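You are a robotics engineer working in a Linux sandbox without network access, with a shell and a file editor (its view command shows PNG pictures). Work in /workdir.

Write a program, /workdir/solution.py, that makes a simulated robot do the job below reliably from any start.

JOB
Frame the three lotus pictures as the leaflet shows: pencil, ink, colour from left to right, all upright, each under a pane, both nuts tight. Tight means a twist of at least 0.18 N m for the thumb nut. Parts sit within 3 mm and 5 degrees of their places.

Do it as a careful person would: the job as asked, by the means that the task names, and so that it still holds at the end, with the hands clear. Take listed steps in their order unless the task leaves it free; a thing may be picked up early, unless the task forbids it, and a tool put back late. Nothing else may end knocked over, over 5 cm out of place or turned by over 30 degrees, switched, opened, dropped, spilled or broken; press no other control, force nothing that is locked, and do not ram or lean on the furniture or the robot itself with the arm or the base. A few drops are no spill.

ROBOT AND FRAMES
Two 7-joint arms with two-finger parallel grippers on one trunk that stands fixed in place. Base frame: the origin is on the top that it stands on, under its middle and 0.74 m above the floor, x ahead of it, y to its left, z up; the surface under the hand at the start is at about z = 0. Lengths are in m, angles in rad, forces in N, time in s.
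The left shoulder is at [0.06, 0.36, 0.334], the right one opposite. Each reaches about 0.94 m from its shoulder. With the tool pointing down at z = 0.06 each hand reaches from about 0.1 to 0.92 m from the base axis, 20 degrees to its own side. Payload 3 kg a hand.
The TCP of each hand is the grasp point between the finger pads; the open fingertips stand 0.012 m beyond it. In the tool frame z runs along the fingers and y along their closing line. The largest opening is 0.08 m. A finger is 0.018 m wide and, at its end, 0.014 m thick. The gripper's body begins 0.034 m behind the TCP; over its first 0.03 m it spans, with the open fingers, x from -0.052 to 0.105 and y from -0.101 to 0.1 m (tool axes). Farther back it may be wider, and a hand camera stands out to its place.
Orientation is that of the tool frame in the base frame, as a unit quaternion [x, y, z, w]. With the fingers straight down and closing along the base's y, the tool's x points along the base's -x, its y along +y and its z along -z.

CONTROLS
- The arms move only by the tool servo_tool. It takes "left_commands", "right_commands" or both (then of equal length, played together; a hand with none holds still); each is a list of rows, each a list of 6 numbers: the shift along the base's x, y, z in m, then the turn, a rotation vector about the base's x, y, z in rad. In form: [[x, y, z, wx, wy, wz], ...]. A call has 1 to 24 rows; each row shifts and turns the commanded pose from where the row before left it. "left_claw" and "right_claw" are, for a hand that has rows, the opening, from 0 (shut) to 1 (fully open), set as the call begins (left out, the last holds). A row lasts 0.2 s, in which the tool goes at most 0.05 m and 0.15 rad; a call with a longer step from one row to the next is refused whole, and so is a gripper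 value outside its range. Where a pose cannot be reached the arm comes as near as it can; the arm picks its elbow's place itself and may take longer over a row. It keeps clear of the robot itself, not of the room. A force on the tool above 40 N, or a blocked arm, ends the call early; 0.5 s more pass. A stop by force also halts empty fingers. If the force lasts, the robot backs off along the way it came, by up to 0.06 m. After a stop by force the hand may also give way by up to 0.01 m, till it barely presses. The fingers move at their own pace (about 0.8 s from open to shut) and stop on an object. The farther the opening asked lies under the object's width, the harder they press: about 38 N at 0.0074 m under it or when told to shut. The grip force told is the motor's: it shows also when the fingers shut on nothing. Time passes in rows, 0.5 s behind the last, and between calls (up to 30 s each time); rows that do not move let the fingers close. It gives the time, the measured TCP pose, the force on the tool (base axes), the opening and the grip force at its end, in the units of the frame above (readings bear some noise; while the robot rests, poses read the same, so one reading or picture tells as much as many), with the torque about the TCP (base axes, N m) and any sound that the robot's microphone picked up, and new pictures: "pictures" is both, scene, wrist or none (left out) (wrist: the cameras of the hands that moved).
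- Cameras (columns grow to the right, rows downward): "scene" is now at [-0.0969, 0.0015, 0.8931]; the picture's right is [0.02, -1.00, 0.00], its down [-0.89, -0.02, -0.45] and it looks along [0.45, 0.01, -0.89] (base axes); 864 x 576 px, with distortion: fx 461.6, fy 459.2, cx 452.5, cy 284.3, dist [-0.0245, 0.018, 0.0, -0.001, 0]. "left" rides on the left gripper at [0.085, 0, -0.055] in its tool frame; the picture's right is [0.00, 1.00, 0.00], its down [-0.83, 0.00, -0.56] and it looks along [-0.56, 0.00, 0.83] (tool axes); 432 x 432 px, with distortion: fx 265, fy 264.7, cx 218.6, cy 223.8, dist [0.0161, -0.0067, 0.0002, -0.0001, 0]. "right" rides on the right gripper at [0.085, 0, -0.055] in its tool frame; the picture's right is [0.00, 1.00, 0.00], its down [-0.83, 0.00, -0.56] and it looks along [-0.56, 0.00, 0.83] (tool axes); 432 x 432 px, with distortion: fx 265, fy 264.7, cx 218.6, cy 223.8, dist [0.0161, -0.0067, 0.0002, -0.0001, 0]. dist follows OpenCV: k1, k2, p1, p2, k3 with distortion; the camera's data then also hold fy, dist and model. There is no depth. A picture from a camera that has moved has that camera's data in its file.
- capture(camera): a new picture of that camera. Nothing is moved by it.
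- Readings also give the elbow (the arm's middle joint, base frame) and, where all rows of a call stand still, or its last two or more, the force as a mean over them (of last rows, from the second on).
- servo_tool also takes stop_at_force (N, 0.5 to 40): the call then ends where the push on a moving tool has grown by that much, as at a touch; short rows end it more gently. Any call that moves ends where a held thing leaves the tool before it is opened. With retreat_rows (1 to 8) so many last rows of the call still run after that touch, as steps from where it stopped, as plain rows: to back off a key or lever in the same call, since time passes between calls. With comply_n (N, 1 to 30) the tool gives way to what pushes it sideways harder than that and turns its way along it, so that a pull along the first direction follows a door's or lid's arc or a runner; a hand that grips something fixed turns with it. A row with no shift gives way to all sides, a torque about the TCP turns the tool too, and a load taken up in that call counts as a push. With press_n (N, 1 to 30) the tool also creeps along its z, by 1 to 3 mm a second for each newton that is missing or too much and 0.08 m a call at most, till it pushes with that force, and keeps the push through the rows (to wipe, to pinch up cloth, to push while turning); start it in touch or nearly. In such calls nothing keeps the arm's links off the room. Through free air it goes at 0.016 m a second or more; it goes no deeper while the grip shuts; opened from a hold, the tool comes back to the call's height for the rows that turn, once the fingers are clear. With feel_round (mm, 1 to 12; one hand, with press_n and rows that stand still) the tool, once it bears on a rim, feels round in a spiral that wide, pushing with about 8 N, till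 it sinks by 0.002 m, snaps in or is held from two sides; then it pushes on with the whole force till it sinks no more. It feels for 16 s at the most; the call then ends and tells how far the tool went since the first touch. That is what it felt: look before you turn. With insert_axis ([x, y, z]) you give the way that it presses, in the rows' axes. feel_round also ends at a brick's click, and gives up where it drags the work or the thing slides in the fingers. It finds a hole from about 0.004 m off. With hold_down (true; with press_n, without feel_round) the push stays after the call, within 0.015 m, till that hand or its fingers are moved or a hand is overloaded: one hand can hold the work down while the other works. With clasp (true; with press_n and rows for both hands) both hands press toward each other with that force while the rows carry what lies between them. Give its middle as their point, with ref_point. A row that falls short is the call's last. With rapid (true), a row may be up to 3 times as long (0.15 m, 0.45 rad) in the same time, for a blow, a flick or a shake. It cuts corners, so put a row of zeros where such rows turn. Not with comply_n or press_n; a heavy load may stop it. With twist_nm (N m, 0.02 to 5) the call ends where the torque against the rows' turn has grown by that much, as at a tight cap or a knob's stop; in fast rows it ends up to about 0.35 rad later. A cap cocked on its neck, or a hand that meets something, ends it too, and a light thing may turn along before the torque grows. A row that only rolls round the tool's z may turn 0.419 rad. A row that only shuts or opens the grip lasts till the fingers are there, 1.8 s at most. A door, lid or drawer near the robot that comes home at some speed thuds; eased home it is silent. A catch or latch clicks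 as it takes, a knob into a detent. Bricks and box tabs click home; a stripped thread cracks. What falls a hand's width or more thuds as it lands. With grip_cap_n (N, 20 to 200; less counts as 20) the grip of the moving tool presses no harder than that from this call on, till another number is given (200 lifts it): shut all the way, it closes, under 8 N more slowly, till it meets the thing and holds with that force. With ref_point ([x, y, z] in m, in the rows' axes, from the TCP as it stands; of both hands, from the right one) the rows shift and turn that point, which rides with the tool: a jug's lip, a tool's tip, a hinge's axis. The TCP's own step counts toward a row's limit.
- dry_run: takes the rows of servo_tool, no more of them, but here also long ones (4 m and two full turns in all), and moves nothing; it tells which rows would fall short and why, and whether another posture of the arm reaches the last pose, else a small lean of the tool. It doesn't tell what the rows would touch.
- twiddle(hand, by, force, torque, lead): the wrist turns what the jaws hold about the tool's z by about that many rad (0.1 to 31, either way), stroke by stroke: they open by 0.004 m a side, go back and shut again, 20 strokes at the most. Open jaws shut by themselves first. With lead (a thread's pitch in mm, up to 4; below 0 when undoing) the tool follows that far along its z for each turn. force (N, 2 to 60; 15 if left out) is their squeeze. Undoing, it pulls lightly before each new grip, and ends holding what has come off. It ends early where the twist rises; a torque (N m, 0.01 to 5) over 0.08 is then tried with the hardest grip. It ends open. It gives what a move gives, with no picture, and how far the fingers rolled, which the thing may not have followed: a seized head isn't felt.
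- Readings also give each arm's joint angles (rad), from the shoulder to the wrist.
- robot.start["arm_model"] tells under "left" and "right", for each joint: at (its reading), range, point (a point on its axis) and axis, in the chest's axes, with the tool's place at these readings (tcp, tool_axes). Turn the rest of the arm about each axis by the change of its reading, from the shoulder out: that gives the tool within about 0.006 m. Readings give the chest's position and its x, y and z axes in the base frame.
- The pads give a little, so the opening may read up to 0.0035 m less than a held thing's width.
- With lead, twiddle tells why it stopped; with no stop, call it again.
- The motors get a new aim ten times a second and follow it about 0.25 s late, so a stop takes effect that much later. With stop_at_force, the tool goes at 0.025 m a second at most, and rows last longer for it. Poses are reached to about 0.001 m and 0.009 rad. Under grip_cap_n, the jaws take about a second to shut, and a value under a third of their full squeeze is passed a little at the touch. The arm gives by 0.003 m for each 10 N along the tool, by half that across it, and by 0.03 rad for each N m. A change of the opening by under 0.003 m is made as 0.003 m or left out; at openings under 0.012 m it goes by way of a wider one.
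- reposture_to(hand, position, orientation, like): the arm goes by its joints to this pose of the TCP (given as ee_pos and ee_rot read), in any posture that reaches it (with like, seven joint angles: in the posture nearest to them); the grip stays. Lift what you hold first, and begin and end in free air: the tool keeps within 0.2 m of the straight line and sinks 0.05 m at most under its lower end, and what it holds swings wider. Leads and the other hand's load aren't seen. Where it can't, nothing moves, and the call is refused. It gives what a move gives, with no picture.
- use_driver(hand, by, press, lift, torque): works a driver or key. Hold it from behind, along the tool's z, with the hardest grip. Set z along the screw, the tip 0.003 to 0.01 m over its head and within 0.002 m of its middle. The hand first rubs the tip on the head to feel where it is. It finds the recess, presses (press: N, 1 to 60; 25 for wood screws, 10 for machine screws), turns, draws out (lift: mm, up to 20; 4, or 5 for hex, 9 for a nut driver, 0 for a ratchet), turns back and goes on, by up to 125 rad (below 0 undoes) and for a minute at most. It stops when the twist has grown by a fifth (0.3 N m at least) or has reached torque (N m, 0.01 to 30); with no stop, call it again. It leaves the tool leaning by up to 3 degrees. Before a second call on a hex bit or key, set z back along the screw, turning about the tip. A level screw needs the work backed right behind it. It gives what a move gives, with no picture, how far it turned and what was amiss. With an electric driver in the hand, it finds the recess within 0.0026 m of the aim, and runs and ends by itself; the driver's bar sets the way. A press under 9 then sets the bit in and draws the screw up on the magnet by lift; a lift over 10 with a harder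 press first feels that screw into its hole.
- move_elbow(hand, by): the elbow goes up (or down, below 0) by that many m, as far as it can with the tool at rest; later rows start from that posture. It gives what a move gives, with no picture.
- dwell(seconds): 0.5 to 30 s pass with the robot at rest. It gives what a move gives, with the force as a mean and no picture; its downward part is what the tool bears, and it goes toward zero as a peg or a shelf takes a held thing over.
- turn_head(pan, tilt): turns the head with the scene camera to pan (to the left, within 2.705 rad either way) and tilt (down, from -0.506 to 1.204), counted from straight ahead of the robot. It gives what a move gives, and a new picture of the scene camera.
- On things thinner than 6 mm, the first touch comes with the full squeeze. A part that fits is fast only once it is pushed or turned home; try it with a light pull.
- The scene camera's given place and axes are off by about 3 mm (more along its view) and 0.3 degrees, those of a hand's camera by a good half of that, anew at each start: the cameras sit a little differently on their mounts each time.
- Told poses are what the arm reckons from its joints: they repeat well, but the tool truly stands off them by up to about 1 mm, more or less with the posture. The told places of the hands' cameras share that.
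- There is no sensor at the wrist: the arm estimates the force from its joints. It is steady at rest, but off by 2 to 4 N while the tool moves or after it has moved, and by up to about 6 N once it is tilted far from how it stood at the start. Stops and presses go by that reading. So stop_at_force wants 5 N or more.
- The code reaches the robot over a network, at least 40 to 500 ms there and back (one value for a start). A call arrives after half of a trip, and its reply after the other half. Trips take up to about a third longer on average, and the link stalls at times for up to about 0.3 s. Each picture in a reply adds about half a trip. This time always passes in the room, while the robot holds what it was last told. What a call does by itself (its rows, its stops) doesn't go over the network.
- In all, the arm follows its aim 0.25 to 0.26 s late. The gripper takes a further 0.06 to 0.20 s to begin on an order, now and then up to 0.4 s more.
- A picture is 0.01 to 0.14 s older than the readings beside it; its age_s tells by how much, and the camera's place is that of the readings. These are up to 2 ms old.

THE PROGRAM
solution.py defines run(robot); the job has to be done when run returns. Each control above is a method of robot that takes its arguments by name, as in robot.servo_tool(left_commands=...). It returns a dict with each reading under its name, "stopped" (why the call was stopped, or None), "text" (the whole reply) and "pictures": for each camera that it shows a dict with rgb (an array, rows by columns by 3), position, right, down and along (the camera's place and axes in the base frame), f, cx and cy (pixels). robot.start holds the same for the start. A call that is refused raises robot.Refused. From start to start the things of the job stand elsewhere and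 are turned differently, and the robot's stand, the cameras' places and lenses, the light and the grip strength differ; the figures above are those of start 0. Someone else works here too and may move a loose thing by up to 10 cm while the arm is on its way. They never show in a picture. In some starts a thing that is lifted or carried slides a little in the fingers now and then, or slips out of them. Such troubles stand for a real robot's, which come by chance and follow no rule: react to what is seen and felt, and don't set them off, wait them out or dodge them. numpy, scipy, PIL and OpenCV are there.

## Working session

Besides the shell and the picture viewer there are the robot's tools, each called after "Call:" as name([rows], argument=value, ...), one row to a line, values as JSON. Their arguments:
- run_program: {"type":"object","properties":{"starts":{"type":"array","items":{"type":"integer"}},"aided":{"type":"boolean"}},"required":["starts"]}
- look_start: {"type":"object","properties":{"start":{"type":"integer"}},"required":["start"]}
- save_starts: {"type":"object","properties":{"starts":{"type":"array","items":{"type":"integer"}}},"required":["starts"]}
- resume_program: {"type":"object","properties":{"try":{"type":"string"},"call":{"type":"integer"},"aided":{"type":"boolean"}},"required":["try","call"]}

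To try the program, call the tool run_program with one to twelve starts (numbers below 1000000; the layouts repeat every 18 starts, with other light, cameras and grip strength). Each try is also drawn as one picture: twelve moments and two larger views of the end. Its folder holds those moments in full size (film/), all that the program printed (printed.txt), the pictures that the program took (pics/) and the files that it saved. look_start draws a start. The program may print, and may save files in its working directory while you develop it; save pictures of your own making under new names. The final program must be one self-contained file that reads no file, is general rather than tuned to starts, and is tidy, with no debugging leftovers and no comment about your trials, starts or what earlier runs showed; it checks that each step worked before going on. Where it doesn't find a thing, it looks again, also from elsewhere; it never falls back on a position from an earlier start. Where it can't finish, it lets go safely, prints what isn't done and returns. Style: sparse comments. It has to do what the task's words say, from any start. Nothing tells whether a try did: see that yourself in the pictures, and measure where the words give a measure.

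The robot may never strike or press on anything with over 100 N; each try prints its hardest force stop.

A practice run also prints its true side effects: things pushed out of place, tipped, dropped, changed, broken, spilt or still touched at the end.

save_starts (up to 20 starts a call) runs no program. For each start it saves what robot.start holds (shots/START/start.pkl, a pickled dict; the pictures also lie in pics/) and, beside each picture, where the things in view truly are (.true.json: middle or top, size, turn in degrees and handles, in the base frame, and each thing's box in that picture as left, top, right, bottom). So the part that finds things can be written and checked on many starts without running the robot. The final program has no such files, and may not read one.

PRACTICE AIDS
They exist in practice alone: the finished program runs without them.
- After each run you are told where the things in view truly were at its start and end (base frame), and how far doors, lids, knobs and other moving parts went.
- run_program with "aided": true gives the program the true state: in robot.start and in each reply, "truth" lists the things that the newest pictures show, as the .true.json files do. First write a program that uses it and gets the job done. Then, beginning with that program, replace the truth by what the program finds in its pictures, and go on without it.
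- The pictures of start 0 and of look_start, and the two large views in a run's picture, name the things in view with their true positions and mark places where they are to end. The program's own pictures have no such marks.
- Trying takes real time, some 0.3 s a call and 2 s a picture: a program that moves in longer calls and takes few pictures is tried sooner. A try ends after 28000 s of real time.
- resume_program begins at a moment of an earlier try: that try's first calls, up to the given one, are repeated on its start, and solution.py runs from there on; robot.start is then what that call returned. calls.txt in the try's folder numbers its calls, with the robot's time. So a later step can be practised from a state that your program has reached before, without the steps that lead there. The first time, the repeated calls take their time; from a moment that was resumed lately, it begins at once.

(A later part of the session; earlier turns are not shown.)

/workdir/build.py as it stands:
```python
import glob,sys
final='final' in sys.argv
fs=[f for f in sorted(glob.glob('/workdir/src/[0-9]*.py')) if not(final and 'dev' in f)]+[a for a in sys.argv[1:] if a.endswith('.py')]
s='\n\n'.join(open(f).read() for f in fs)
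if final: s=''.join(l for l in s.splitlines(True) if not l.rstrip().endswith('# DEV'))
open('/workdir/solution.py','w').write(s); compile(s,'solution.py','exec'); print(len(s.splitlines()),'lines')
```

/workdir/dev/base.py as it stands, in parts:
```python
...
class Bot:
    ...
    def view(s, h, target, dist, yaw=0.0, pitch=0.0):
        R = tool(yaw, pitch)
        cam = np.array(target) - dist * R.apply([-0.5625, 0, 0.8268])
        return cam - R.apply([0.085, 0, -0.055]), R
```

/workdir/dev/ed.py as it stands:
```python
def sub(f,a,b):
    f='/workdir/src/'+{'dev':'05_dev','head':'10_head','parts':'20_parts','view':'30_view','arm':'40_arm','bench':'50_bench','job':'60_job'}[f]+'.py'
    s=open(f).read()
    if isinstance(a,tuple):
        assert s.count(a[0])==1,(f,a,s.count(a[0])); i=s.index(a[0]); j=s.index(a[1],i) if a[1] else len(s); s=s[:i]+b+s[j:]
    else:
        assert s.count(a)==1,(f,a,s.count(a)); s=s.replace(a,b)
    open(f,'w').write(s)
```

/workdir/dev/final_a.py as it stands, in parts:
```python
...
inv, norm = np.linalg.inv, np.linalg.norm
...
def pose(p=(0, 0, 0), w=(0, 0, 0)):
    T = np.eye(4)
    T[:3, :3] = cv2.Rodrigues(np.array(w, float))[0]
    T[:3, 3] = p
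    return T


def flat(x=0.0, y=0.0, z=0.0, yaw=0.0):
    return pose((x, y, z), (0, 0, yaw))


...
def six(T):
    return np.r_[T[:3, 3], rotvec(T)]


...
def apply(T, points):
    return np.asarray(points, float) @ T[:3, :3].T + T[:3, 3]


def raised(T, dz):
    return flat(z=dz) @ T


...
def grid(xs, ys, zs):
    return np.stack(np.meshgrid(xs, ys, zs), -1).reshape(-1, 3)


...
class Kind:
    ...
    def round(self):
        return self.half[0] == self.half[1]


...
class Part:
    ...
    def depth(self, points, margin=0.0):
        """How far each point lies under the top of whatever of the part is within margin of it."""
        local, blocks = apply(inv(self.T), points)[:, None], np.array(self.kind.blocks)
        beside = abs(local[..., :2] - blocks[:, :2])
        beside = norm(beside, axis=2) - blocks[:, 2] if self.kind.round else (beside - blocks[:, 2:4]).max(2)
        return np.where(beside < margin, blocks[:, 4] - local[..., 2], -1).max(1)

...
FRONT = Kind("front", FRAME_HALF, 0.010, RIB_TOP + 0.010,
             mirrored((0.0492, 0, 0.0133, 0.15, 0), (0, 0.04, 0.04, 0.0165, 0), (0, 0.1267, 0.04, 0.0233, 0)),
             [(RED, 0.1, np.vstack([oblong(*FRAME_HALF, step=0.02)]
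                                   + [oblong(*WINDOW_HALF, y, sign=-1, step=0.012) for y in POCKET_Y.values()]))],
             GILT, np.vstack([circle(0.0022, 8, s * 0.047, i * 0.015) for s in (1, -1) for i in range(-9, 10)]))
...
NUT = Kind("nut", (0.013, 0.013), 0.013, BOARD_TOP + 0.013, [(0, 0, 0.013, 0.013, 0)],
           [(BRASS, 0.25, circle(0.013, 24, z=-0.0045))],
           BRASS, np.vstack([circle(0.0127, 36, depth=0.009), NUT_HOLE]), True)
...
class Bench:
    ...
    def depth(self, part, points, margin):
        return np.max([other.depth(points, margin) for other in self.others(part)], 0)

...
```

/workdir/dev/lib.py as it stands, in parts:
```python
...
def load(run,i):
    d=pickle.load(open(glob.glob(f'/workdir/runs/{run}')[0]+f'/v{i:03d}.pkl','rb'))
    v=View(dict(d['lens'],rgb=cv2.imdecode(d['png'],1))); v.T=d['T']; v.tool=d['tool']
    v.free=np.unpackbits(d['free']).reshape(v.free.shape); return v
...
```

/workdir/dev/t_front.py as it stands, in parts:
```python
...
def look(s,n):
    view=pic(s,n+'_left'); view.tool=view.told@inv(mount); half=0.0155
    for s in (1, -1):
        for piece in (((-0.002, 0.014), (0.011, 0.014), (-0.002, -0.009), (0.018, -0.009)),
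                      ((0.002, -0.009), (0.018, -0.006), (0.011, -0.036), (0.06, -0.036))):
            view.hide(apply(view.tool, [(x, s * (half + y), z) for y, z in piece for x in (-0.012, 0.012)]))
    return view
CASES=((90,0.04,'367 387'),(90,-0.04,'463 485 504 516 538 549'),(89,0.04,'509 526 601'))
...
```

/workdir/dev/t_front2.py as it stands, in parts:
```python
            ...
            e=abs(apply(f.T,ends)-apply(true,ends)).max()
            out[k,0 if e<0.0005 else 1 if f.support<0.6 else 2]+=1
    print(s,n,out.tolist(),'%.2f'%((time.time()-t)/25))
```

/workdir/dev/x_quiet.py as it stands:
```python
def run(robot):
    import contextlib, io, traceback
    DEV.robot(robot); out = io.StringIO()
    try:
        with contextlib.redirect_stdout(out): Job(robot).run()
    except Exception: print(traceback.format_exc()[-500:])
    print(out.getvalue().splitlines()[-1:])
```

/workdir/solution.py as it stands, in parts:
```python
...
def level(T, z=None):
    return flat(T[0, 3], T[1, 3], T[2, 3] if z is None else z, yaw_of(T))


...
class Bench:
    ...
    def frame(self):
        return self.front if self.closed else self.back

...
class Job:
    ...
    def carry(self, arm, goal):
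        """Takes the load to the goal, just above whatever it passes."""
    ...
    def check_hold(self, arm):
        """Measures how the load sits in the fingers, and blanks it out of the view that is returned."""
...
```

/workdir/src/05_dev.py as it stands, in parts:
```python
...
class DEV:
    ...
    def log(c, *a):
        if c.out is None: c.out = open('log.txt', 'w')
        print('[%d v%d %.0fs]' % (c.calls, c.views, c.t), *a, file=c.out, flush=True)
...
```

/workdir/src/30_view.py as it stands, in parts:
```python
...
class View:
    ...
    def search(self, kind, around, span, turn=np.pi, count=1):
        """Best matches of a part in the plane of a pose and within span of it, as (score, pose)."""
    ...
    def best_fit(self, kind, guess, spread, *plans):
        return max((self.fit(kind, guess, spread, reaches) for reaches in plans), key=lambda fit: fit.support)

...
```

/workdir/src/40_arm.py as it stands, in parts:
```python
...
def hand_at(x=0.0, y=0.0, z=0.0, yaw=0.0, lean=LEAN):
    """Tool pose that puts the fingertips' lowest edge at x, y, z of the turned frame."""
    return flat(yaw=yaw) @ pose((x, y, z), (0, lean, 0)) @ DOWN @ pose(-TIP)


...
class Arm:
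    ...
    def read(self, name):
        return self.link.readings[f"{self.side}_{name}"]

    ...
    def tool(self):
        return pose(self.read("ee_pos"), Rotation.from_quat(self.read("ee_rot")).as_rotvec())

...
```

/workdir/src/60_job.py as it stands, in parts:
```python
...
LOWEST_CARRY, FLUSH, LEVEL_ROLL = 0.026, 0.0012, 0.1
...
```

```bash
cd /workdir/dev && python - <<'E'
s=open('t_front2.py').read()
s=s.replace("out[k,0 if","if k==1 and e>0.0005: print('   ',six(inv(true)@f.T)*1e3,round(f.support,2),len(f.marks[0]))\n            out[k,0 if")
open('t_front3.py','w').write(s)
E
python t_front3.py
```

```text
    [  -0.43    0.06    6.43   -1.87 -135.73    0.49] 1.0 74
90 367 [[21, 0, 4], [24, 0, 1]] 0.41
90 387 [[9, 0, 16], [25, 0, 0]] 0.41
    [ 0.03  0.05 -0.17 -3.84 -0.   -0.71] 1.0 96
    [ 0.04  0.07 -0.24 -5.17 -0.02 -0.94] 1.0 96
    [ 0.02  0.04 -0.13 -2.91 -0.02 -0.4 ] 1.0 96
    [ 0.02  0.05 -0.16 -3.47  0.   -0.46] 1.0 96
    [ 0.04  0.08 -0.25 -5.44 -0.03 -0.85] 1.0 96
    [ 0.02  0.05 -0.16 -3.53  0.01 -0.48] 1.0 96
    [ 0.03  0.07 -0.22 -4.86 -0.01 -0.77] 1.0 96
    [ 0.02  0.04 -0.14 -3.09 -0.01 -0.49] 0.98 95
    [ 0.02  0.04 -0.15 -3.37  0.   -0.47] 1.0 96
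    [ 0.02  0.04 -0.13 -2.94 -0.04 -0.43] 0.98 95
    [ 0.02  0.04 -0.14 -3.04  0.02 -0.48] 1.0 96
    [ 0.02  0.05 -0.18 -3.89  0.   -0.5 ] 1.0 96
90 463 [[20, 0, 5], [13, 0, 12]] 0.43
    [ 0.02  0.04 -0.15 -3.12 -0.1  -0.45] 1.0 96
    [-0.03 -0.05  0.19  3.68  0.19  0.66] 0.98 95
    [ 0.02  0.04 -0.14 -3.05 -0.1  -0.37] 1.0 96
    [ 0.02  0.05 -0.16 -3.44 -0.11 -0.44] 1.0 96
    [ 0.02  0.05 -0.16 -3.34 -0.1  -0.41] 1.0 96
    [ 0.02  0.04 -0.15 -3.05 -0.11 -0.37] 1.0 96
90 485 [[11, 0, 14], [19, 0, 6]] 0.46
    [ 0.01  0.06 -0.17 -3.81  0.12 -0.42] 1.0 101
    [ 0.01  0.06 -0.16 -3.78  0.17 -0.4 ] 1.0 101
    [ 0.01  0.05 -0.13 -3.11  0.08 -0.36] 1.0 101
90 504 [[18, 0, 7], [22, 0, 3]] 0.45
89 509 [[25, 0, 0], [25, 0, 0]] 0.44
89 526 [[10, 0, 15], [25, 0, 0]] 0.43
89 601 [[23, 0, 2], [25, 0, 0]] 0.44
```

```bash
cd /workdir/dev && python - <<'E'
from ed import sub
sub('job', """        spread = [0.005, 0.005, 0.002, 1e-4, 1e-4, 1e-4] if kind is NUT else [0.005, 0.002, 0.002, 0.02, 0.1, 0.02]
        fit = view.best_fit(kind, view.tool @ arm.hold, spread, (4, 2, 2), (20, 12, 7, 4, 2, 2))
""", """        fit = view.fit_load(kind, arm.hold)
""")
sub('view', """    def guesses(self, kind, T, span):
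""", """    def fit_load(self, kind, hold):
        \"\"\"Fit of a part in the fingers, where it may have slid or tipped.\"\"\"
        if kind is FRONT:
            guesses = [self.tool @ pose(w=tilt) @ hold for tilt in grid([0, 0.07, -0.07], [0, 0.09, -0.09], [0])]
            fits = [self.fit(kind, T, [0.005, 0.002, 0.005, 0.1, 0.1, 0.02], (12, 7, 4, 2, 2)) for T in guesses]
            return max(fits, key=lambda fit: len(fit.marks[0]))
        spread = [0.005, 0.005, 0.002, 1e-4, 1e-4, 1e-4] if kind is NUT else [0.005, 0.002, 0.002, 0.02, 0.1, 0.02]
        return self.best_fit(kind, self.tool @ hold, spread, (4, 2, 2), (20, 12, 7, 4, 2, 2))

    def guesses(self, kind, T, span):
""")
sub('view', """        self.T = self.told @ mount_error
""", """        self.T, self.tool = self.told @ mount_error, None
""")
sub('job', """        lifts = [max(self.bench.depth(load, there, 0.01).max() + 0.008, LOWEST_CARRY - there[:, 2].min(), 0)
""", """        clearance = 0.02 if load.kind is FRONT else 0.008  # a long part dips far if it tips in the fingers
        lifts = [max(self.bench.depth(load, there, 0.01).max() + clearance, LOWEST_CARRY - there[:, 2].min(), 0)
""")
E
grep -n "def insert" -A34 ../src/60_job.py
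cat > t_front4.py <<'E'
from t_front import *
import re
rng=np.random.default_rng(0)
views=[(f'{s} {n}',look(s,n),y) for s,y,ns in CASES for n in ns.split()[:3]]
for f in sorted(glob.glob('/workdir/runs/05[126]_*/log.txt')):
    on=False
    for l in open(f):
        if 'BRING' in l: on='front' in l
        if on and 'at grip' in l: y=float(re.findall(r'-?[\d.]+',l.split('] [')[-1])[1])/1e3
        if on and '  hold' in l:
            r=f.split('/')[-2]; i=int(re.search(r'v(\d+)',l)[1]); views.append((r,load(r,i),y)); break
ends=np.array([(0,.132,0),(0,-.132,0),(0.06,0,0)])
for name,v,y in views:
    hold=inv(hand_at(0.012,y,-0.008,0,0.3))
    old=v.best_fit(FRONT,v.tool@hold,[0.005, 0.002, 0.002, 0.02, 0.1, 0.02],(4,2,2),(20,12,7,4,2,2))
    t=time.time(); f0=v.fit_load(FRONT,hold); true=f0.T; t=time.time()-t
    out=[0,0,0]
    for i in range(15):
        w=rng.normal(size=3)*[1,1,.2]; w*=rng.uniform(0.03,0.12)/norm(w)
        h=inv(v.tool)@flat(rng.normal()*0.0015)@raised(v.tool@pose(w=w)@inv(v.tool)@true,rng.uniform(0.001,0.005))
        f=v.fit_load(FRONT,h); e=abs(apply(f.T,ends)-apply(true,ends)).max()
        out[0 if e<0.0005 else 1 if f.support<0.6 else 2]+=1
    print(name,y,six(inv(v.tool@hold)@true)*1e3,len(f0.marks[0]),'vs old %.2f'%(abs(apply(old.T,ends)-apply(true,ends)).max()*1e3),out,'%.2f'%t)
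E
python t_front4.py
```

```text
173:    def insert(self, arm, seat, depth):
174-        """Lowers the load by depth into its seat on the frame, and lets go of it there."""
175-        frame, kind = self.bench.frame, arm.load.kind
176-        aside = {NUT: flat(0.035, -0.03 * np.sign(seat[1, 3])), FRONT: flat(0.118)}.get(kind, flat(LANE + 0.005))
177-        short = {NUT: -0.004, FRONT: 0.002}.get(kind, 0.0007)  # flat parts are let go just short of touching
178-        ends = [(0, s * STUD_Y, 0) if kind is FRONT else (*(s * np.array(kind.half)), 0) for s in (1, -1)]
179-        y = apply(inv(frame.T), arm.load.T[:3, 3])[1]
180-        if kind.sheet and abs(y) > 0.1:
181-            self.carry(arm, level(frame.T) @ flat(LANE, np.clip(y, -0.2, 0.2)))
182-        for shift in RETRY_SHIFTS:
183-            self.carry(arm, level(frame.T) @ seat @ aside)
184-            fit = self.check_hold(arm).refit(frame.kind, level(frame.T, self.bench.frame_top))
185-            if fit.support < LEAST_SUPPORT:
186-                raise Missing("the frame is not where it was")
187-            DEV.log("  frame again", between(frame.T @ seat, fit.T @ seat) * 1e3, "%.2f" % fit.support, len(fit.marks[0]))  # DEV
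188-            frame.T = fit.T
189-            goal = level(frame.T, self.bench.frame_top) @ seat @ flat(*shift) @ inv(arm.hold)
190-            self.carry(arm, raised(goal @ arm.hold, depth + 0.0075))
191-            arm.line_up(raised(goal, depth + 0.0015), apply(arm.hold, ends), 0.0003)
192-            (arm.touch if kind is FRONT else arm.bear_down)(raised(arm.aim, short - depth - 0.0015))
193-            DEV.log("  seated", kind.name, between(goal, arm.tool) * 1e3)  # DEV
194-            if kind is NUT and arm.tool[2, 3] - goal[2, 3] > 0.003:
195-                arm.move(rest=4, press_n=6, feel_round=3)
196-            if arm.tool[2, 3] - goal[2, 3] < max(0.0018, short + 0.001):
197-                return self.release(arm)
198-            arm.go(raised(arm.aim, depth + 0.005), step=0.006)
199-        raise Setback(f"the {kind.name} does not go in")
200-
201-    def inspect(self, part):
202-        self.bench.inspect(self.arms_for(part)[0], part)
203-
204-    def sits_in(self, part, seat, beside=0.006, below=0.012, above=0.012):
205-        """Whether the part lies in its seat on the frame, within these bounds."""
206-        corners = grid([-1, 1], [-1, 1], [0]) * [*part.kind.half, 0] * (part.kind is not NUT)
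207-        off = apply(part.T, corners) - apply(self.bench.frame.T @ seat, corners)
90 367 0.04 [-0.88  2.82 -0.73 -1.7  -6.06  5.36] 96 vs old 9.81 [15, 0, 0] 0.21
90 387 0.04 [-0.58  2.72 -6.89 78.67 37.26  7.25] 100 vs old 7.98 [14, 0, 1] 0.20
90 463 -0.04 [-0.86  2.8  -0.05  2.42 -4.15  2.3 ] 95 vs old 0.01 [15, 0, 0] 0.19
90 485 -0.04 [-1.08  2.82 -3.97 -2.1  -4.55  5.15] 95 vs old 10.70 [15, 0, 0] 0.19
90 504 -0.04 [ -1.15   2.8   -6.37  -1.88 -76.4    7.44] 97 vs old 9.46 [15, 0, 0] 0.22
89 509 0.04 [ 0.88  0.01  0.92  1.17 -0.82  1.11] 96 vs old 0.00 [15, 0, 0] 0.21
89 526 0.04 [ 1.22 -0.11 -4.59 81.3  96.56  1.16] 95 vs old 8.31 [15, 0, 0] 0.22
89 601 0.04 [-0.35  0.07  1.07 -6.06 -0.57 -4.15] 96 vs old 0.04 [15, 0, 0] 0.20
051_start58 0.04 [-0.18 -0.13  0.19 -1.77 -2.71  3.88] 97 vs old 0.01 [15, 0, 0] 0.22
051_start60 0.04 [-0.59  0.16 -0.1   4.6   1.64 -1.  ] 97 vs old 0.02 [14, 0, 1] 0.21
051_start61 0.04 [-0.58 -0.08  0.18  2.31  3.07 -2.56] 101 vs old 0.01 [14, 0, 1] 0.20
051_start62 0.04 [ 0.19  0.21  0.28 -0.8   0.09  0.91] 99 vs old 0.01 [15, 0, 0] 0.20
051_start63 0.04 [-0.62 -0.04 -0.27 -0.24 -2.54  0.81] 99 vs old 0.03 [15, 0, 0] 0.22
051_start64 0.04 [-0.22  0.37  0.41  2.98 -2.15  0.85] 98 vs old 0.00 [15, 0, 0] 0.23
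051_start66 0.04 [-0.35  0.02  0.41 -1.41  2.79 -1.54] 99 vs old 0.01 [15, 0, 0] 0.21
051_start67 0.04 [-0.35  0.18 -0.05  2.15 -5.24  5.73] 92 vs old 0.01 [15, 0, 0] 0.20
051_start68 0.04 [ 0.1  -0.17  0.25  0.64 -3.26 -5.26] 100 vs old 0.00 [15, 0, 0] 0.25
051_start69 0.04 [ 0.16  0.4   0.35 -3.17  0.48 -1.89] 94 vs old 0.01 [13, 0, 2] 0.21
052_start58 0.04 [-0.18 -0.19 -0.03 -1.26 -3.46  3.8 ] 97 vs old 0.00 [15, 0, 0] 0.22
052_start63 0.04 [-0.46  0.03 -0.17  0.71 -4.81 -2.58] 99 vs old 0.01 [15, 0, 0] 0.20
052_start65 0.04 [-0.76  0.09  0.14  2.41  0.79 -1.28] 101 vs old 0.01 [15, 0, 0] 0.23
052_start70 0.04 [-0.58  0.11  0.35 -1.29 -1.23 -0.56] 100 vs old 0.01 [15, 0, 0] 0.22
052_start71 0.04 [-0.66  0.21  0.61 -3.6  -1.09  3.84] 99 vs old 0.02 [15, 0, 0] 0.21
052_start72 0.04 [-0.07 -0.02  0.56 -0.18  6.24  0.05] 99 vs old 0.01 [15, 0, 0] 0.20
052_start73 0.04 [0.14 0.06 0.94 0.88 2.97 5.48] 93 vs old 0.01 [15, 0, 0] 0.21
052_start74 0.04 [ 0.4   0.53  0.68 -0.06 -2.02 -0.15] 96 vs old 0.01 [15, 0, 0] 0.18
052_start75 0.04 [-0.43  0.2   1.09 -3.7   4.78 -3.31] 94 vs old 0.02 [15, 0, 0] 0.19
052_start76 0.04 [-0.09 -0.05 -0.29 -0.68  3.33 -0.83] 97 vs old 0.00 [15, 0, 0] 0.19
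052_start77 0.04 [ 0.09 -0.09  0.44 -0.1   6.48  1.3 ] 97 vs old 0.01 [14, 1, 0] 0.20
056_start59 0.04 [ 0.28  0.09  0.76 -5.98 -1.75  1.92] 93 vs old 0.03 [15, 0, 0] 0.20
056_start78 0.04 [ 0.33 -0.05  1.37 -4.63 -0.67  4.72] 99 vs old 0.03 [15, 0, 0] 0.20
056_start79 0.04 [ 0.14 -0.42  0.25  2.2   0.44  2.76] 102 vs old 0.00 [13, 0, 2] 0.18
056_start80 0.04 [ 0.49 -0.03  0.52 -0.67 -1.81 -2.03] 101 vs old 0.01 [15, 0, 0] 0.18
056_start81 0.04 [-0.69 -0.11 -0.11  4.88 -5.87 -4.81] 97 vs old 0.01 [13, 2, 0] 0.16
056_start82 0.04 [ 0.18  0.19  1.13 -1.07  0.51  1.88] 98 vs old 0.01 [15, 0, 0] 0.17
056_start83 0.04 [ 0.06 -0.12  0.01  1.64  4.06 -4.01] 103 vs old 0.01 [14, 0, 1] 0.18
056_start84 0.04 [-0.71  0.42  0.51 -1.57  1.73 -3.27] 99 vs old 0.01 [14, 0, 1] 0.17
056_start85 0.04 [-0.24  0.2   0.16  2.93 -0.78 -2.81] 98 vs old 0.01 [15, 0, 0] 0.17
056_start86 0.04 [ 0.46 -0.2   0.9  -5.46 -3.2   4.54] 95 vs old 0.03 [15, 0, 0] 0.17
056_start87 0.04 [ 0.19  0.2   0.61 -0.98 -3.39 -0.47] 96 vs old 0.01 [15, 0, 0] 0.18
056_start88 0.04 [ 0.15  0.16 -0.   -1.12  0.62  3.8 ] 96 vs old 0.01 [15, 0, 0] 0.17
```

```bash
cd /workdir/dev && python - <<'E'
from ed import sub
sub('job', """            goal = level(frame.T, self.bench.frame_top) @ seat @ flat(*shift) @ inv(arm.hold)
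            self.carry(arm, raised(goal @ arm.hold, depth + 0.0075))
""", """            place = level(frame.T, self.bench.frame_top) @ seat @ flat(*shift)
            self.carry(arm, raised(place, depth + 0.0075))
            if kind is FRONT:
                self.check_hold(arm)
            goal = place @ inv(arm.hold)
""")
sub('job', """            if arm.tool[2, 3] - goal[2, 3] < max(0.0018, short + 0.001):
""", """            if arm.tool[2, 3] - goal[2, 3] < (0.008 if kind is FRONT else 0.0018):
""")
E
cd .. && python build.py dev/x_quiet.py && grep -n "def check_hold" -A16 solution.py
```

```text
1570 lines
1191:    def check_hold(self, arm):
1192-        """Measures how the load sits in the fingers, and blanks it out of the view that is returned."""
1193-        view, kind = arm.look(), arm.load.kind
1194-        fit = view.fit_load(kind, arm.hold)
1195-        DEV.log("  hold", six(inv(view.tool @ arm.hold) @ fit.T) * 1e3, "%.2f" % fit.support, len(fit.marks[0]))  # DEV
1196-        if fit.support < 0.6:
1197-            raise Setback(f"the {kind.name} is not seen in the hand")
1198-        arm.hold = inv(view.tool) @ fit.T
1199-        x, _, z = apply(inv(arm.hold), TIP + grid([0], [-0.035, 0.035], [0])).T
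1200-        if kind.sheet and (z.min() < -0.0055 or abs(x).max() > 0.008):
1201-            raise Setback(f"the {kind.name} sits badly in the hand")
1202-        view.hide(apply(fit.T, [*footprint(kind, 0.003), *footprint(kind, 0.003) * [1, 1, 0]]))
1203-        return view
1204-
1205-    def release(self, arm):
1206-        arm.load.T, arm.load = arm.tool @ arm.hold, None
1207-        arm.set_opening(arm.grip.width + 0.005, arm.grip.force)
```

Call:
run_program(starts=[89,90,37,101,102,103,104,105,106,107,108,109])

```text
start 89: the program ran to its end; ended at 1021 s after 480 calls; force stops 0; side effects: none; picture: runs/060_start89/film.png
truly, at the start (base frame, m): frame back middle [0.245, 0.026, 0.029], turned -91.0 degrees; pencil picture middle [0.377, 0.24, 0.017], turned -91.0 degrees; acrylic pane middle [0.373, -0.19, 0.017], turned -91.0 degrees; ink picture middle [0.248, 0.346, 0.017], turned -91.0 degrees; acrylic pane middle [0.242, -0.294, 0.017], turned -91.0 degrees; colour picture middle [0.247, 0.241, 0.017], turned -91.0 degrees; acrylic pane middle [0.243, -0.189, 0.017], turned -91.0 degrees; frame front middle [0.41, 0.025, 0.02], turned -91.0 degrees; thumb nut middle [0.316, 0.411, 0.015], turned -121.0 degrees; thumb nut middle [0.332, -0.281, 0.015], turned -134.0 degrees; framing leaflet middle [0.63, 0.049, 0.133], turned -89.0 degrees; framing board middle [0.33, 0.026, 0.008], turned -91.0 degrees
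truly, at the end (base frame, m): frame back middle [0.247, 0.023, 0.029], turned -92.0 degrees; pencil picture middle [0.251, 0.103, 0.022], turned -92.0 degrees; acrylic pane middle [0.25, 0.102, 0.026], turned -92.0 degrees; ink picture middle [0.248, 0.023, 0.022], turned -92.0 degrees; acrylic pane middle [0.245, -0.056, 0.026], turned -92.0 degrees; colour picture middle [0.245, -0.057, 0.022], turned -92.0 degrees; acrylic pane middle [0.247, 0.023, 0.026], turned -92.0 degrees; frame front middle [0.247, 0.023, 0.032], turned -92.0 degrees; thumb nut middle [0.252, 0.155, 0.044], turned -139.0 degrees; thumb nut middle [0.242, -0.109, 0.044], turned -164.0 degrees
['The pictures are framed.']

start 90: the program ran to its end; ended at 1108 s after 523 calls; force stops 0; side effects: none; picture: runs/060_start90/film.png
truly, at the start (base frame, m): frame back middle [0.27, 0.03, 0.029], turned -90.0 degrees; pencil picture middle [0.4, 0.245, 0.017], turned -90.0 degrees; acrylic pane middle [0.4, -0.184, 0.017], turned -91.0 degrees; ink picture middle [0.27, 0.35, 0.017], turned -90.0 degrees; acrylic pane middle [0.27, -0.29, 0.017], turned -90.0 degrees; colour picture middle [0.27, 0.245, 0.017], turned -90.0 degrees; acrylic pane middle [0.27, -0.185, 0.017], turned -90.0 degrees; frame front middle [0.434, -0.087, 0.022], turned -97.0 degrees; thumb nut middle [0.373, 0.429, 0.015], turned 157.0 degrees; thumb nut middle [0.321, -0.359, 0.015], turned 127.0 degrees; framing leaflet middle [0.625, 0.03, 0.133], turned -90.0 degrees; framing board middle [0.355, 0.03, 0.008], turned -90.0 degrees
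truly, at the end (base frame, m): frame back middle [0.272, 0.027, 0.029], turned -91.0 degrees; pencil picture middle [0.274, 0.108, 0.022], turned -91.0 degrees; acrylic pane middle [0.274, 0.108, 0.026], turned -91.0 degrees; ink picture middle [0.273, 0.027, 0.022], turned -91.0 degrees; acrylic pane middle [0.271, -0.053, 0.026], turned -91.0 degrees; colour picture middle [0.271, -0.053, 0.022], turned -91.0 degrees; acrylic pane middle [0.273, 0.027, 0.026], turned -91.0 degrees; frame front middle [0.272, 0.027, 0.032], turned -91.0 degrees; thumb nut middle [0.275, 0.159, 0.044], turned 146.0 degrees; thumb nut middle [0.27, -0.105, 0.044], turned 110.0 degrees
['The pictures are framed.']

start 37: the program ran to its end; ended at 1227 s after 546 calls; force stops 0; side effects: none; picture: runs/060_start37/film.png
truly, at the start (base frame, m): frame back middle [0.27, 0.03, 0.029], turned -90.0 degrees; pencil picture middle [0.4, 0.245, 0.017], turned -90.0 degrees; acrylic pane middle [0.4, -0.185, 0.017], turned -90.0 degrees; ink picture middle [0.27, 0.35, 0.017], turned -90.0 degrees; acrylic pane middle [0.27, -0.29, 0.017], turned -90.0 degrees; colour picture middle [0.27, 0.245, 0.017], turned -90.0 degrees; acrylic pane middle [0.27, -0.185, 0.017], turned -90.0 degrees; frame front middle [0.432, 0.059, 0.02], turned 85.0 degrees; thumb nut middle [0.352, 0.381, 0.015], turned -78.0 degrees; thumb nut middle [0.437, -0.251, 0.015], turned -25.0 degrees; framing leaflet middle [0.625, 0.03, 0.133], turned -90.0 degrees
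truly, at the end (base frame, m): frame back middle [0.269, 0.024, 0.029], turned -91.0 degrees; pencil picture middle [0.271, 0.105, 0.022], turned -91.0 degrees; acrylic pane middle [0.271, 0.105, 0.026], turned -91.0 degrees; ink picture middle [0.27, 0.025, 0.022], turned -91.0 degrees; acrylic pane middle [0.268, -0.055, 0.026], turned -91.0 degrees; colour picture middle [0.269, -0.056, 0.022], turned -91.0 degrees; acrylic pane middle [0.27, 0.025, 0.026], turned -91.0 degrees; frame front middle [0.269, 0.024, 0.032], turned 89.0 degrees; thumb nut middle [0.271, 0.156, 0.044], turned -80.0 degrees; thumb nut middle [0.267, -0.108, 0.044], turned -35.0 degrees
['The pictures are framed.']

start 101: the program ran to its end; ended at 1128 s after 505 calls; force stops 0; side effects: none; picture: runs/060_start101/film.png
truly, at the start (base frame, m): frame back middle [0.236, 0.033, 0.029], turned -87.0 degrees; pencil picture middle [0.357, 0.254, 0.017], turned -87.0 degrees; acrylic pane middle [0.376, -0.176, 0.017], turned -87.0 degrees; ink picture middle [0.222, 0.353, 0.017], turned -87.0 degrees; acrylic pane middle [0.25, -0.286, 0.017], turned -87.0 degrees; colour picture middle [0.227, 0.248, 0.017], turned -87.0 degrees; acrylic pane middle [0.246, -0.181, 0.017], turned -87.0 degrees; frame front middle [0.401, 0.041, 0.02], turned -87.0 degrees; thumb nut middle [0.376, 0.406, 0.015], turned 28.0 degrees; thumb nut middle [0.356, -0.262, 0.015], turned -88.0 degrees; framing leaflet middle [0.629, -0.018, 0.133], turned -92.0 degrees
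truly, at the end (base frame, m): frame back middle [0.236, 0.033, 0.029], turned -89.0 degrees; pencil picture middle [0.235, 0.114, 0.022], turned -89.0 degrees; acrylic pane middle [0.235, 0.113, 0.026], turned -88.0 degrees; ink picture middle [0.237, 0.034, 0.022], turned -88.0 degrees; acrylic pane middle [0.238, -0.046, 0.026], turned -89.0 degrees; colour picture middle [0.239, -0.046, 0.022], turned -88.0 degrees; acrylic pane middle [0.236, 0.033, 0.026], turned -89.0 degrees; frame front middle [0.236, 0.034, 0.032], turned -88.0 degrees; thumb nut middle [0.233, 0.165, 0.044], turned 18.0 degrees; thumb nut middle [0.24, -0.099, 0.044], turned -106.0 degrees
['The pictures are framed.']

start 102: the program ran to its end; ended at 1143 s after 561 calls; force stops 0; side effects: none; picture: runs/060_start102/film.png
truly, at the start (base frame, m): frame back middle [0.266, 0.035, 0.029], turned -90.0 degrees; pencil picture middle [0.396, 0.25, 0.017], turned -90.0 degrees; acrylic pane middle [0.397, -0.18, 0.017], turned -90.0 degrees; ink picture middle [0.265, 0.355, 0.017], turned -90.0 degrees; acrylic pane middle [0.268, -0.285, 0.017], turned -90.0 degrees; colour picture middle [0.266, 0.25, 0.017], turned -90.0 degrees; acrylic pane middle [0.267, -0.18, 0.017], turned -90.0 degrees; frame front middle [0.431, 0.035, 0.02], turned -90.0 degrees; thumb nut middle [0.358, 0.336, 0.015], turned 6.0 degrees; thumb nut middle [0.392, -0.239, 0.015], turned -34.0 degrees; framing leaflet middle [0.63, 0.026, 0.133], turned -91.0 degrees; framing board middle [0.351, 0.035, 0.008], turned -90.0 degrees
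truly, at the end (base frame, m): frame back middle [0.267, 0.034, 0.029], turned -90.0 degrees; pencil picture middle [0.268, 0.114, 0.022], turned -90.0 degrees; acrylic pane middle [0.268, 0.114, 0.026], turned -90.0 degrees; ink picture middle [0.267, 0.034, 0.022], turned -90.0 degrees; acrylic pane middle [0.266, -0.046, 0.026], turned -90.0 degrees; colour picture middle [0.267, -0.045, 0.022], turned -90.0 degrees; acrylic pane middle [0.267, 0.034, 0.026], turned -91.0 degrees; frame front middle [0.267, 0.034, 0.032], turned -90.0 degrees; thumb nut middle [0.268, 0.166, 0.044], turned -6.0 degrees; thumb nut middle [0.266, -0.098, 0.044], turned -35.0 degrees
['The pictures are framed.']

start 103: the program ran to its end; ended at 424 s after 305 calls; force stops 0; side effects: none; picture: runs/060_start103/film.png
truly, at the start (base frame, m): frame back middle [0.266, -0.063, 0.029], turned -90.0 degrees; pencil picture middle [0.396, 0.152, 0.017], turned -90.0 degrees; acrylic pane middle [0.396, -0.278, 0.017], turned -90.0 degrees; ink picture middle [0.266, 0.257, 0.017], turned -90.0 degrees; acrylic pane middle [0.266, -0.383, 0.017], turned -90.0 degrees; colour picture middle [0.266, 0.152, 0.017], turned -90.0 degrees; acrylic pane middle [0.266, -0.278, 0.017], turned -90.0 degrees; frame front middle [0.431, -0.063, 0.02], turned -90.0 degrees; thumb nut middle [0.346, 0.336, 0.015], turned -167.0 degrees; thumb nut middle [0.373, -0.409, 0.015], turned 132.0 degrees; framing leaflet middle [0.631, 0.033, 0.133], turned -89.0 degrees; framing board middle [0.351, -0.063, 0.008], turned -90.0 degrees
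truly, at the end (base frame, m): frame back middle [0.263, -0.059, 0.029], turned -89.0 degrees; pencil picture middle [0.26, 0.021, 0.022], turned -88.0 degrees; acrylic pane middle [0.396, -0.263, 0.017], turned -90.0 degrees; ink picture middle [0.263, -0.059, 0.022], turned -88.0 degrees; acrylic pane middle [0.266, -0.382, 0.017], turned -90.0 degrees; colour picture middle [0.264, -0.139, 0.022], turned -88.0 degrees; acrylic pane middle [0.266, -0.277, 0.017], turned -90.0 degrees; frame front middle [0.2, 0.076, 0.035], turned -75.0 degrees; thumb nut middle [0.346, 0.337, 0.015], turned -167.0 degrees; thumb nut middle [0.373, -0.408, 0.015], turned 132.0 degrees
['Not done: pane on the pencil picture, pane on the ink picture, pane on the colour picture, frame front, left thumb nut, right thumb nut']

start 104: the program ran to its end; ended at 1071 s after 462 calls; force stops 0; side effects: none; picture: runs/060_start104/film.png
truly, at the start (base frame, m): frame back middle [0.251, 0.075, 0.029], turned -90.0 degrees; pencil picture middle [0.382, 0.29, 0.017], turned -90.0 degrees; acrylic pane middle [0.38, -0.14, 0.017], turned -90.0 degrees; ink picture middle [0.253, 0.395, 0.017], turned -90.0 degrees; acrylic pane middle [0.25, -0.245, 0.017], turned -90.0 degrees; colour picture middle [0.252, 0.29, 0.017], turned -90.0 degrees; acrylic pane middle [0.25, -0.14, 0.017], turned -90.0 degrees; frame front middle [0.416, 0.075, 0.02], turned -90.0 degrees; thumb nut middle [0.34, 0.381, 0.015], turned -155.0 degrees; thumb nut middle [0.419, -0.199, 0.015], turned -176.0 degrees; framing leaflet middle [0.626, 0.111, 0.133], turned -88.0 degrees; framing board middle [0.336, 0.075, 0.008], turned -90.0 degrees
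truly, at the end (base frame, m): frame back middle [0.251, 0.071, 0.029], turned -91.0 degrees; pencil picture middle [0.253, 0.151, 0.022], turned -91.0 degrees; acrylic pane middle [0.252, 0.151, 0.026], turned -91.0 degrees; ink picture middle [0.252, 0.071, 0.022], turned -91.0 degrees; acrylic pane middle [0.25, -0.009, 0.026], turned -91.0 degrees; colour picture middle [0.25, -0.009, 0.022], turned -91.0 degrees; acrylic pane middle [0.251, 0.071, 0.026], turned -91.0 degrees; frame front middle [0.252, 0.071, 0.032], turned -91.0 degrees; thumb nut middle [0.254, 0.203, 0.044], turned -175.0 degrees; thumb nut middle [0.249, -0.061, 0.044], turned 167.0 degrees; framing leaflet middle [0.626, 0.111, 0.133], turned -88.0 degrees
['The pictures are framed.']

start 105: the program ran to its end; ended at 1289 s after 514 calls; force stops 0; side effects: none; picture: runs/060_start105/film.png
truly, at the start (base frame, m): frame back middle [0.224, 0.036, 0.029], turned -108.0 degrees; pencil picture middle [0.387, 0.244, 0.017], turned -90.0 degrees; acrylic pane middle [0.39, -0.186, 0.017], turned -90.0 degrees; ink picture middle [0.257, 0.348, 0.017], turned -90.0 degrees; acrylic pane middle [0.261, -0.292, 0.017], turned -90.0 degrees; colour picture middle [0.257, 0.243, 0.017], turned -90.0 degrees; acrylic pane middle [0.26, -0.187, 0.017], turned -90.0 degrees; frame front middle [0.424, 0.029, 0.02], turned -90.0 degrees; thumb nut middle [0.337, 0.346, 0.015], turned 49.0 degrees; thumb nut middle [0.429, -0.278, 0.015], turned 143.0 degrees; framing leaflet middle [0.625, 0.032, 0.133], turned -90.0 degrees; framing board middle [0.344, 0.028, 0.008], turned -90.0 degrees
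truly, at the end (base frame, m): frame back middle [0.256, 0.016, 0.029], turned -92.0 degrees; pencil picture middle [0.259, 0.097, 0.022], turned -91.0 degrees; acrylic pane middle [0.259, 0.097, 0.026], turned -91.0 degrees; ink picture middle [0.257, 0.017, 0.022], turned -91.0 degrees; acrylic pane middle [0.255, -0.063, 0.026], turned -91.0 degrees; colour picture middle [0.255, -0.063, 0.022], turned -92.0 degrees; acrylic pane middle [0.257, 0.017, 0.026], turned -91.0 degrees; frame front middle [0.257, 0.016, 0.032], turned -91.0 degrees; thumb nut middle [0.26, 0.148, 0.044], turned 37.0 degrees; thumb nut middle [0.253, -0.116, 0.044], turned 127.0 degrees
['The pictures are framed.']

start 106: the program ran to its end; ended at 1207 s after 493 calls; force stops 0; side effects: none; picture: runs/060_start106/film.png
truly, at the start (base frame, m): frame back middle [0.235, 0.037, 0.029], turned -90.0 degrees; pencil picture middle [0.366, 0.251, 0.017], turned -90.0 degrees; acrylic pane middle [0.363, -0.179, 0.017], turned -90.0 degrees; ink picture middle [0.237, 0.357, 0.017], turned -90.0 degrees; acrylic pane middle [0.232, -0.283, 0.017], turned -90.0 degrees; colour picture middle [0.236, 0.252, 0.017], turned -90.0 degrees; acrylic pane middle [0.233, -0.178, 0.017], turned -90.0 degrees; frame front middle [0.4, 0.035, 0.02], turned -90.0 degrees; thumb nut middle [0.333, 0.422, 0.015], turned -63.0 degrees; thumb nut middle [0.32, -0.296, 0.015], turned -153.0 degrees; framing leaflet middle [0.608, 0.05, 0.133], turned -91.0 degrees; framing board middle [0.32, 0.036, 0.008], turned -90.0 degrees
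truly, at the end (base frame, m): frame back middle [0.235, 0.029, 0.029], turned -92.0 degrees; pencil picture middle [0.238, 0.109, 0.022], turned -92.0 degrees; acrylic pane middle [0.237, 0.108, 0.026], turned -92.0 degrees; ink picture middle [0.235, 0.029, 0.022], turned -91.0 degrees; acrylic pane middle [0.233, -0.052, 0.026], turned -92.0 degrees; colour picture middle [0.233, -0.051, 0.022], turned -92.0 degrees; acrylic pane middle [0.235, 0.029, 0.026], turned -92.0 degrees; frame front middle [0.235, 0.028, 0.032], turned -92.0 degrees; thumb nut middle [0.238, 0.161, 0.044], turned -85.0 degrees; thumb nut middle [0.231, -0.103, 0.044], turned -173.0 degrees
['The pictures are framed.']

start 107: the program ran to its end; ended at 1188 s after 486 calls; force stops 0; side effects: none; picture: runs/060_start107/film.png
truly, at the start (base frame, m): frame back middle [0.245, 0.026, 0.029], turned -91.0 degrees; pencil picture middle [0.377, 0.24, 0.017], turned -91.0 degrees; acrylic pane middle [0.373, -0.19, 0.017], turned -91.0 degrees; ink picture middle [0.248, 0.346, 0.017], turned -91.0 degrees; acrylic pane middle [0.242, -0.294, 0.017], turned -91.0 degrees; colour picture middle [0.247, 0.241, 0.017], turned -91.0 degrees; acrylic pane middle [0.243, -0.189, 0.017], turned -91.0 degrees; frame front middle [0.41, 0.025, 0.02], turned -91.0 degrees; thumb nut middle [0.316, 0.411, 0.015], turned -121.0 degrees; thumb nut middle [0.332, -0.281, 0.015], turned -134.0 degrees; framing leaflet middle [0.63, 0.049, 0.133], turned -89.0 degrees; framing board middle [0.33, 0.026, 0.008], turned -91.0 degrees
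truly, at the end (base frame, m): frame back middle [0.244, 0.026, 0.029], turned -92.0 degrees; pencil picture middle [0.248, 0.106, 0.022], turned -92.0 degrees; acrylic pane middle [0.247, 0.106, 0.026], turned -92.0 degrees; ink picture middle [0.245, 0.025, 0.022], turned -92.0 degrees; acrylic pane middle [0.242, -0.053, 0.026], turned -92.0 degrees; colour picture middle [0.242, -0.054, 0.022], turned -92.0 degrees; acrylic pane middle [0.245, 0.026, 0.026], turned -92.0 degrees; frame front middle [0.244, 0.026, 0.032], turned -92.0 degrees; thumb nut middle [0.25, 0.158, 0.044], turned -108.0 degrees; thumb nut middle [0.239, -0.106, 0.044], turned -153.0 degrees
['The pictures are framed.']

start 108: the program ran to its end; ended at 1110 s after 506 calls; force stops 0; side effects: none; picture: runs/060_start108/film.png
truly, at the start (base frame, m): frame back middle [0.27, 0.03, 0.029], turned -90.0 degrees; pencil picture middle [0.4, 0.245, 0.017], turned -90.0 degrees; acrylic pane middle [0.4, -0.184, 0.017], turned -91.0 degrees; ink picture middle [0.27, 0.35, 0.017], turned -90.0 degrees; acrylic pane middle [0.27, -0.29, 0.017], turned -90.0 degrees; colour picture middle [0.27, 0.245, 0.017], turned -90.0 degrees; acrylic pane middle [0.27, -0.185, 0.017], turned -90.0 degrees; frame front middle [0.434, -0.087, 0.022], turned -97.0 degrees; thumb nut middle [0.373, 0.429, 0.015], turned 157.0 degrees; thumb nut middle [0.321, -0.359, 0.015], turned 127.0 degrees; framing leaflet middle [0.625, 0.03, 0.133], turned -90.0 degrees
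truly, at the end (base frame, m): frame back middle [0.27, 0.029, 0.029], turned -91.0 degrees; pencil picture middle [0.272, 0.109, 0.022], turned -91.0 degrees; acrylic pane middle [0.273, 0.109, 0.026], turned -91.0 degrees; ink picture middle [0.271, 0.029, 0.022], turned -91.0 degrees; acrylic pane middle [0.269, -0.05, 0.026], turned -91.0 degrees; colour picture middle [0.269, -0.05, 0.022], turned -91.0 degrees; acrylic pane middle [0.27, 0.03, 0.026], turned -91.0 degrees; frame front middle [0.27, 0.029, 0.032], turned -91.0 degrees; thumb nut middle [0.273, 0.161, 0.044], turned 142.0 degrees; thumb nut middle [0.268, -0.103, 0.044], turned 109.0 degrees
['The pictures are framed.']

start 109: the program ran to its end; ended at 1083 s after 518 calls; force stops 0; side effects: none; picture: runs/060_start109/film.png
truly, at the start (base frame, m): frame back middle [0.27, 0.03, 0.029], turned -90.0 degrees; pencil picture middle [0.4, 0.245, 0.017], turned -90.0 degrees; acrylic pane middle [0.4, -0.185, 0.017], turned -90.0 degrees; ink picture middle [0.27, 0.35, 0.017], turned -90.0 degrees; acrylic pane middle [0.27, -0.29, 0.017], turned -90.0 degrees; colour picture middle [0.27, 0.245, 0.017], turned -90.0 degrees; acrylic pane middle [0.27, -0.185, 0.017], turned -90.0 degrees; frame front middle [0.432, 0.059, 0.02], turned 85.0 degrees; thumb nut middle [0.352, 0.381, 0.015], turned -78.0 degrees; thumb nut middle [0.437, -0.251, 0.015], turned -25.0 degrees; framing leaflet middle [0.625, 0.03, 0.133], turned -90.0 degrees; framing board middle [0.355, 0.03, 0.008], turned -90.0 degrees
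truly, at the end (base frame, m): frame back middle [0.272, 0.025, 0.029], turned -91.0 degrees; pencil picture middle [0.273, 0.106, 0.022], turned -91.0 degrees; acrylic pane middle [0.273, 0.106, 0.026], turned -91.0 degrees; ink picture middle [0.272, 0.026, 0.022], turned -91.0 degrees; acrylic pane middle [0.27, -0.054, 0.026], turned -91.0 degrees; colour picture middle [0.271, -0.054, 0.022], turned -91.0 degrees; acrylic pane middle [0.271, 0.026, 0.026], turned -91.0 degrees; frame front middle [0.272, 0.027, 0.032], turned 89.0 degrees; thumb nut middle [0.274, 0.157, 0.044], turned -82.0 degrees; thumb nut middle [0.27, -0.107, 0.044], turned -36.0 degrees
['The pictures are framed.']
```

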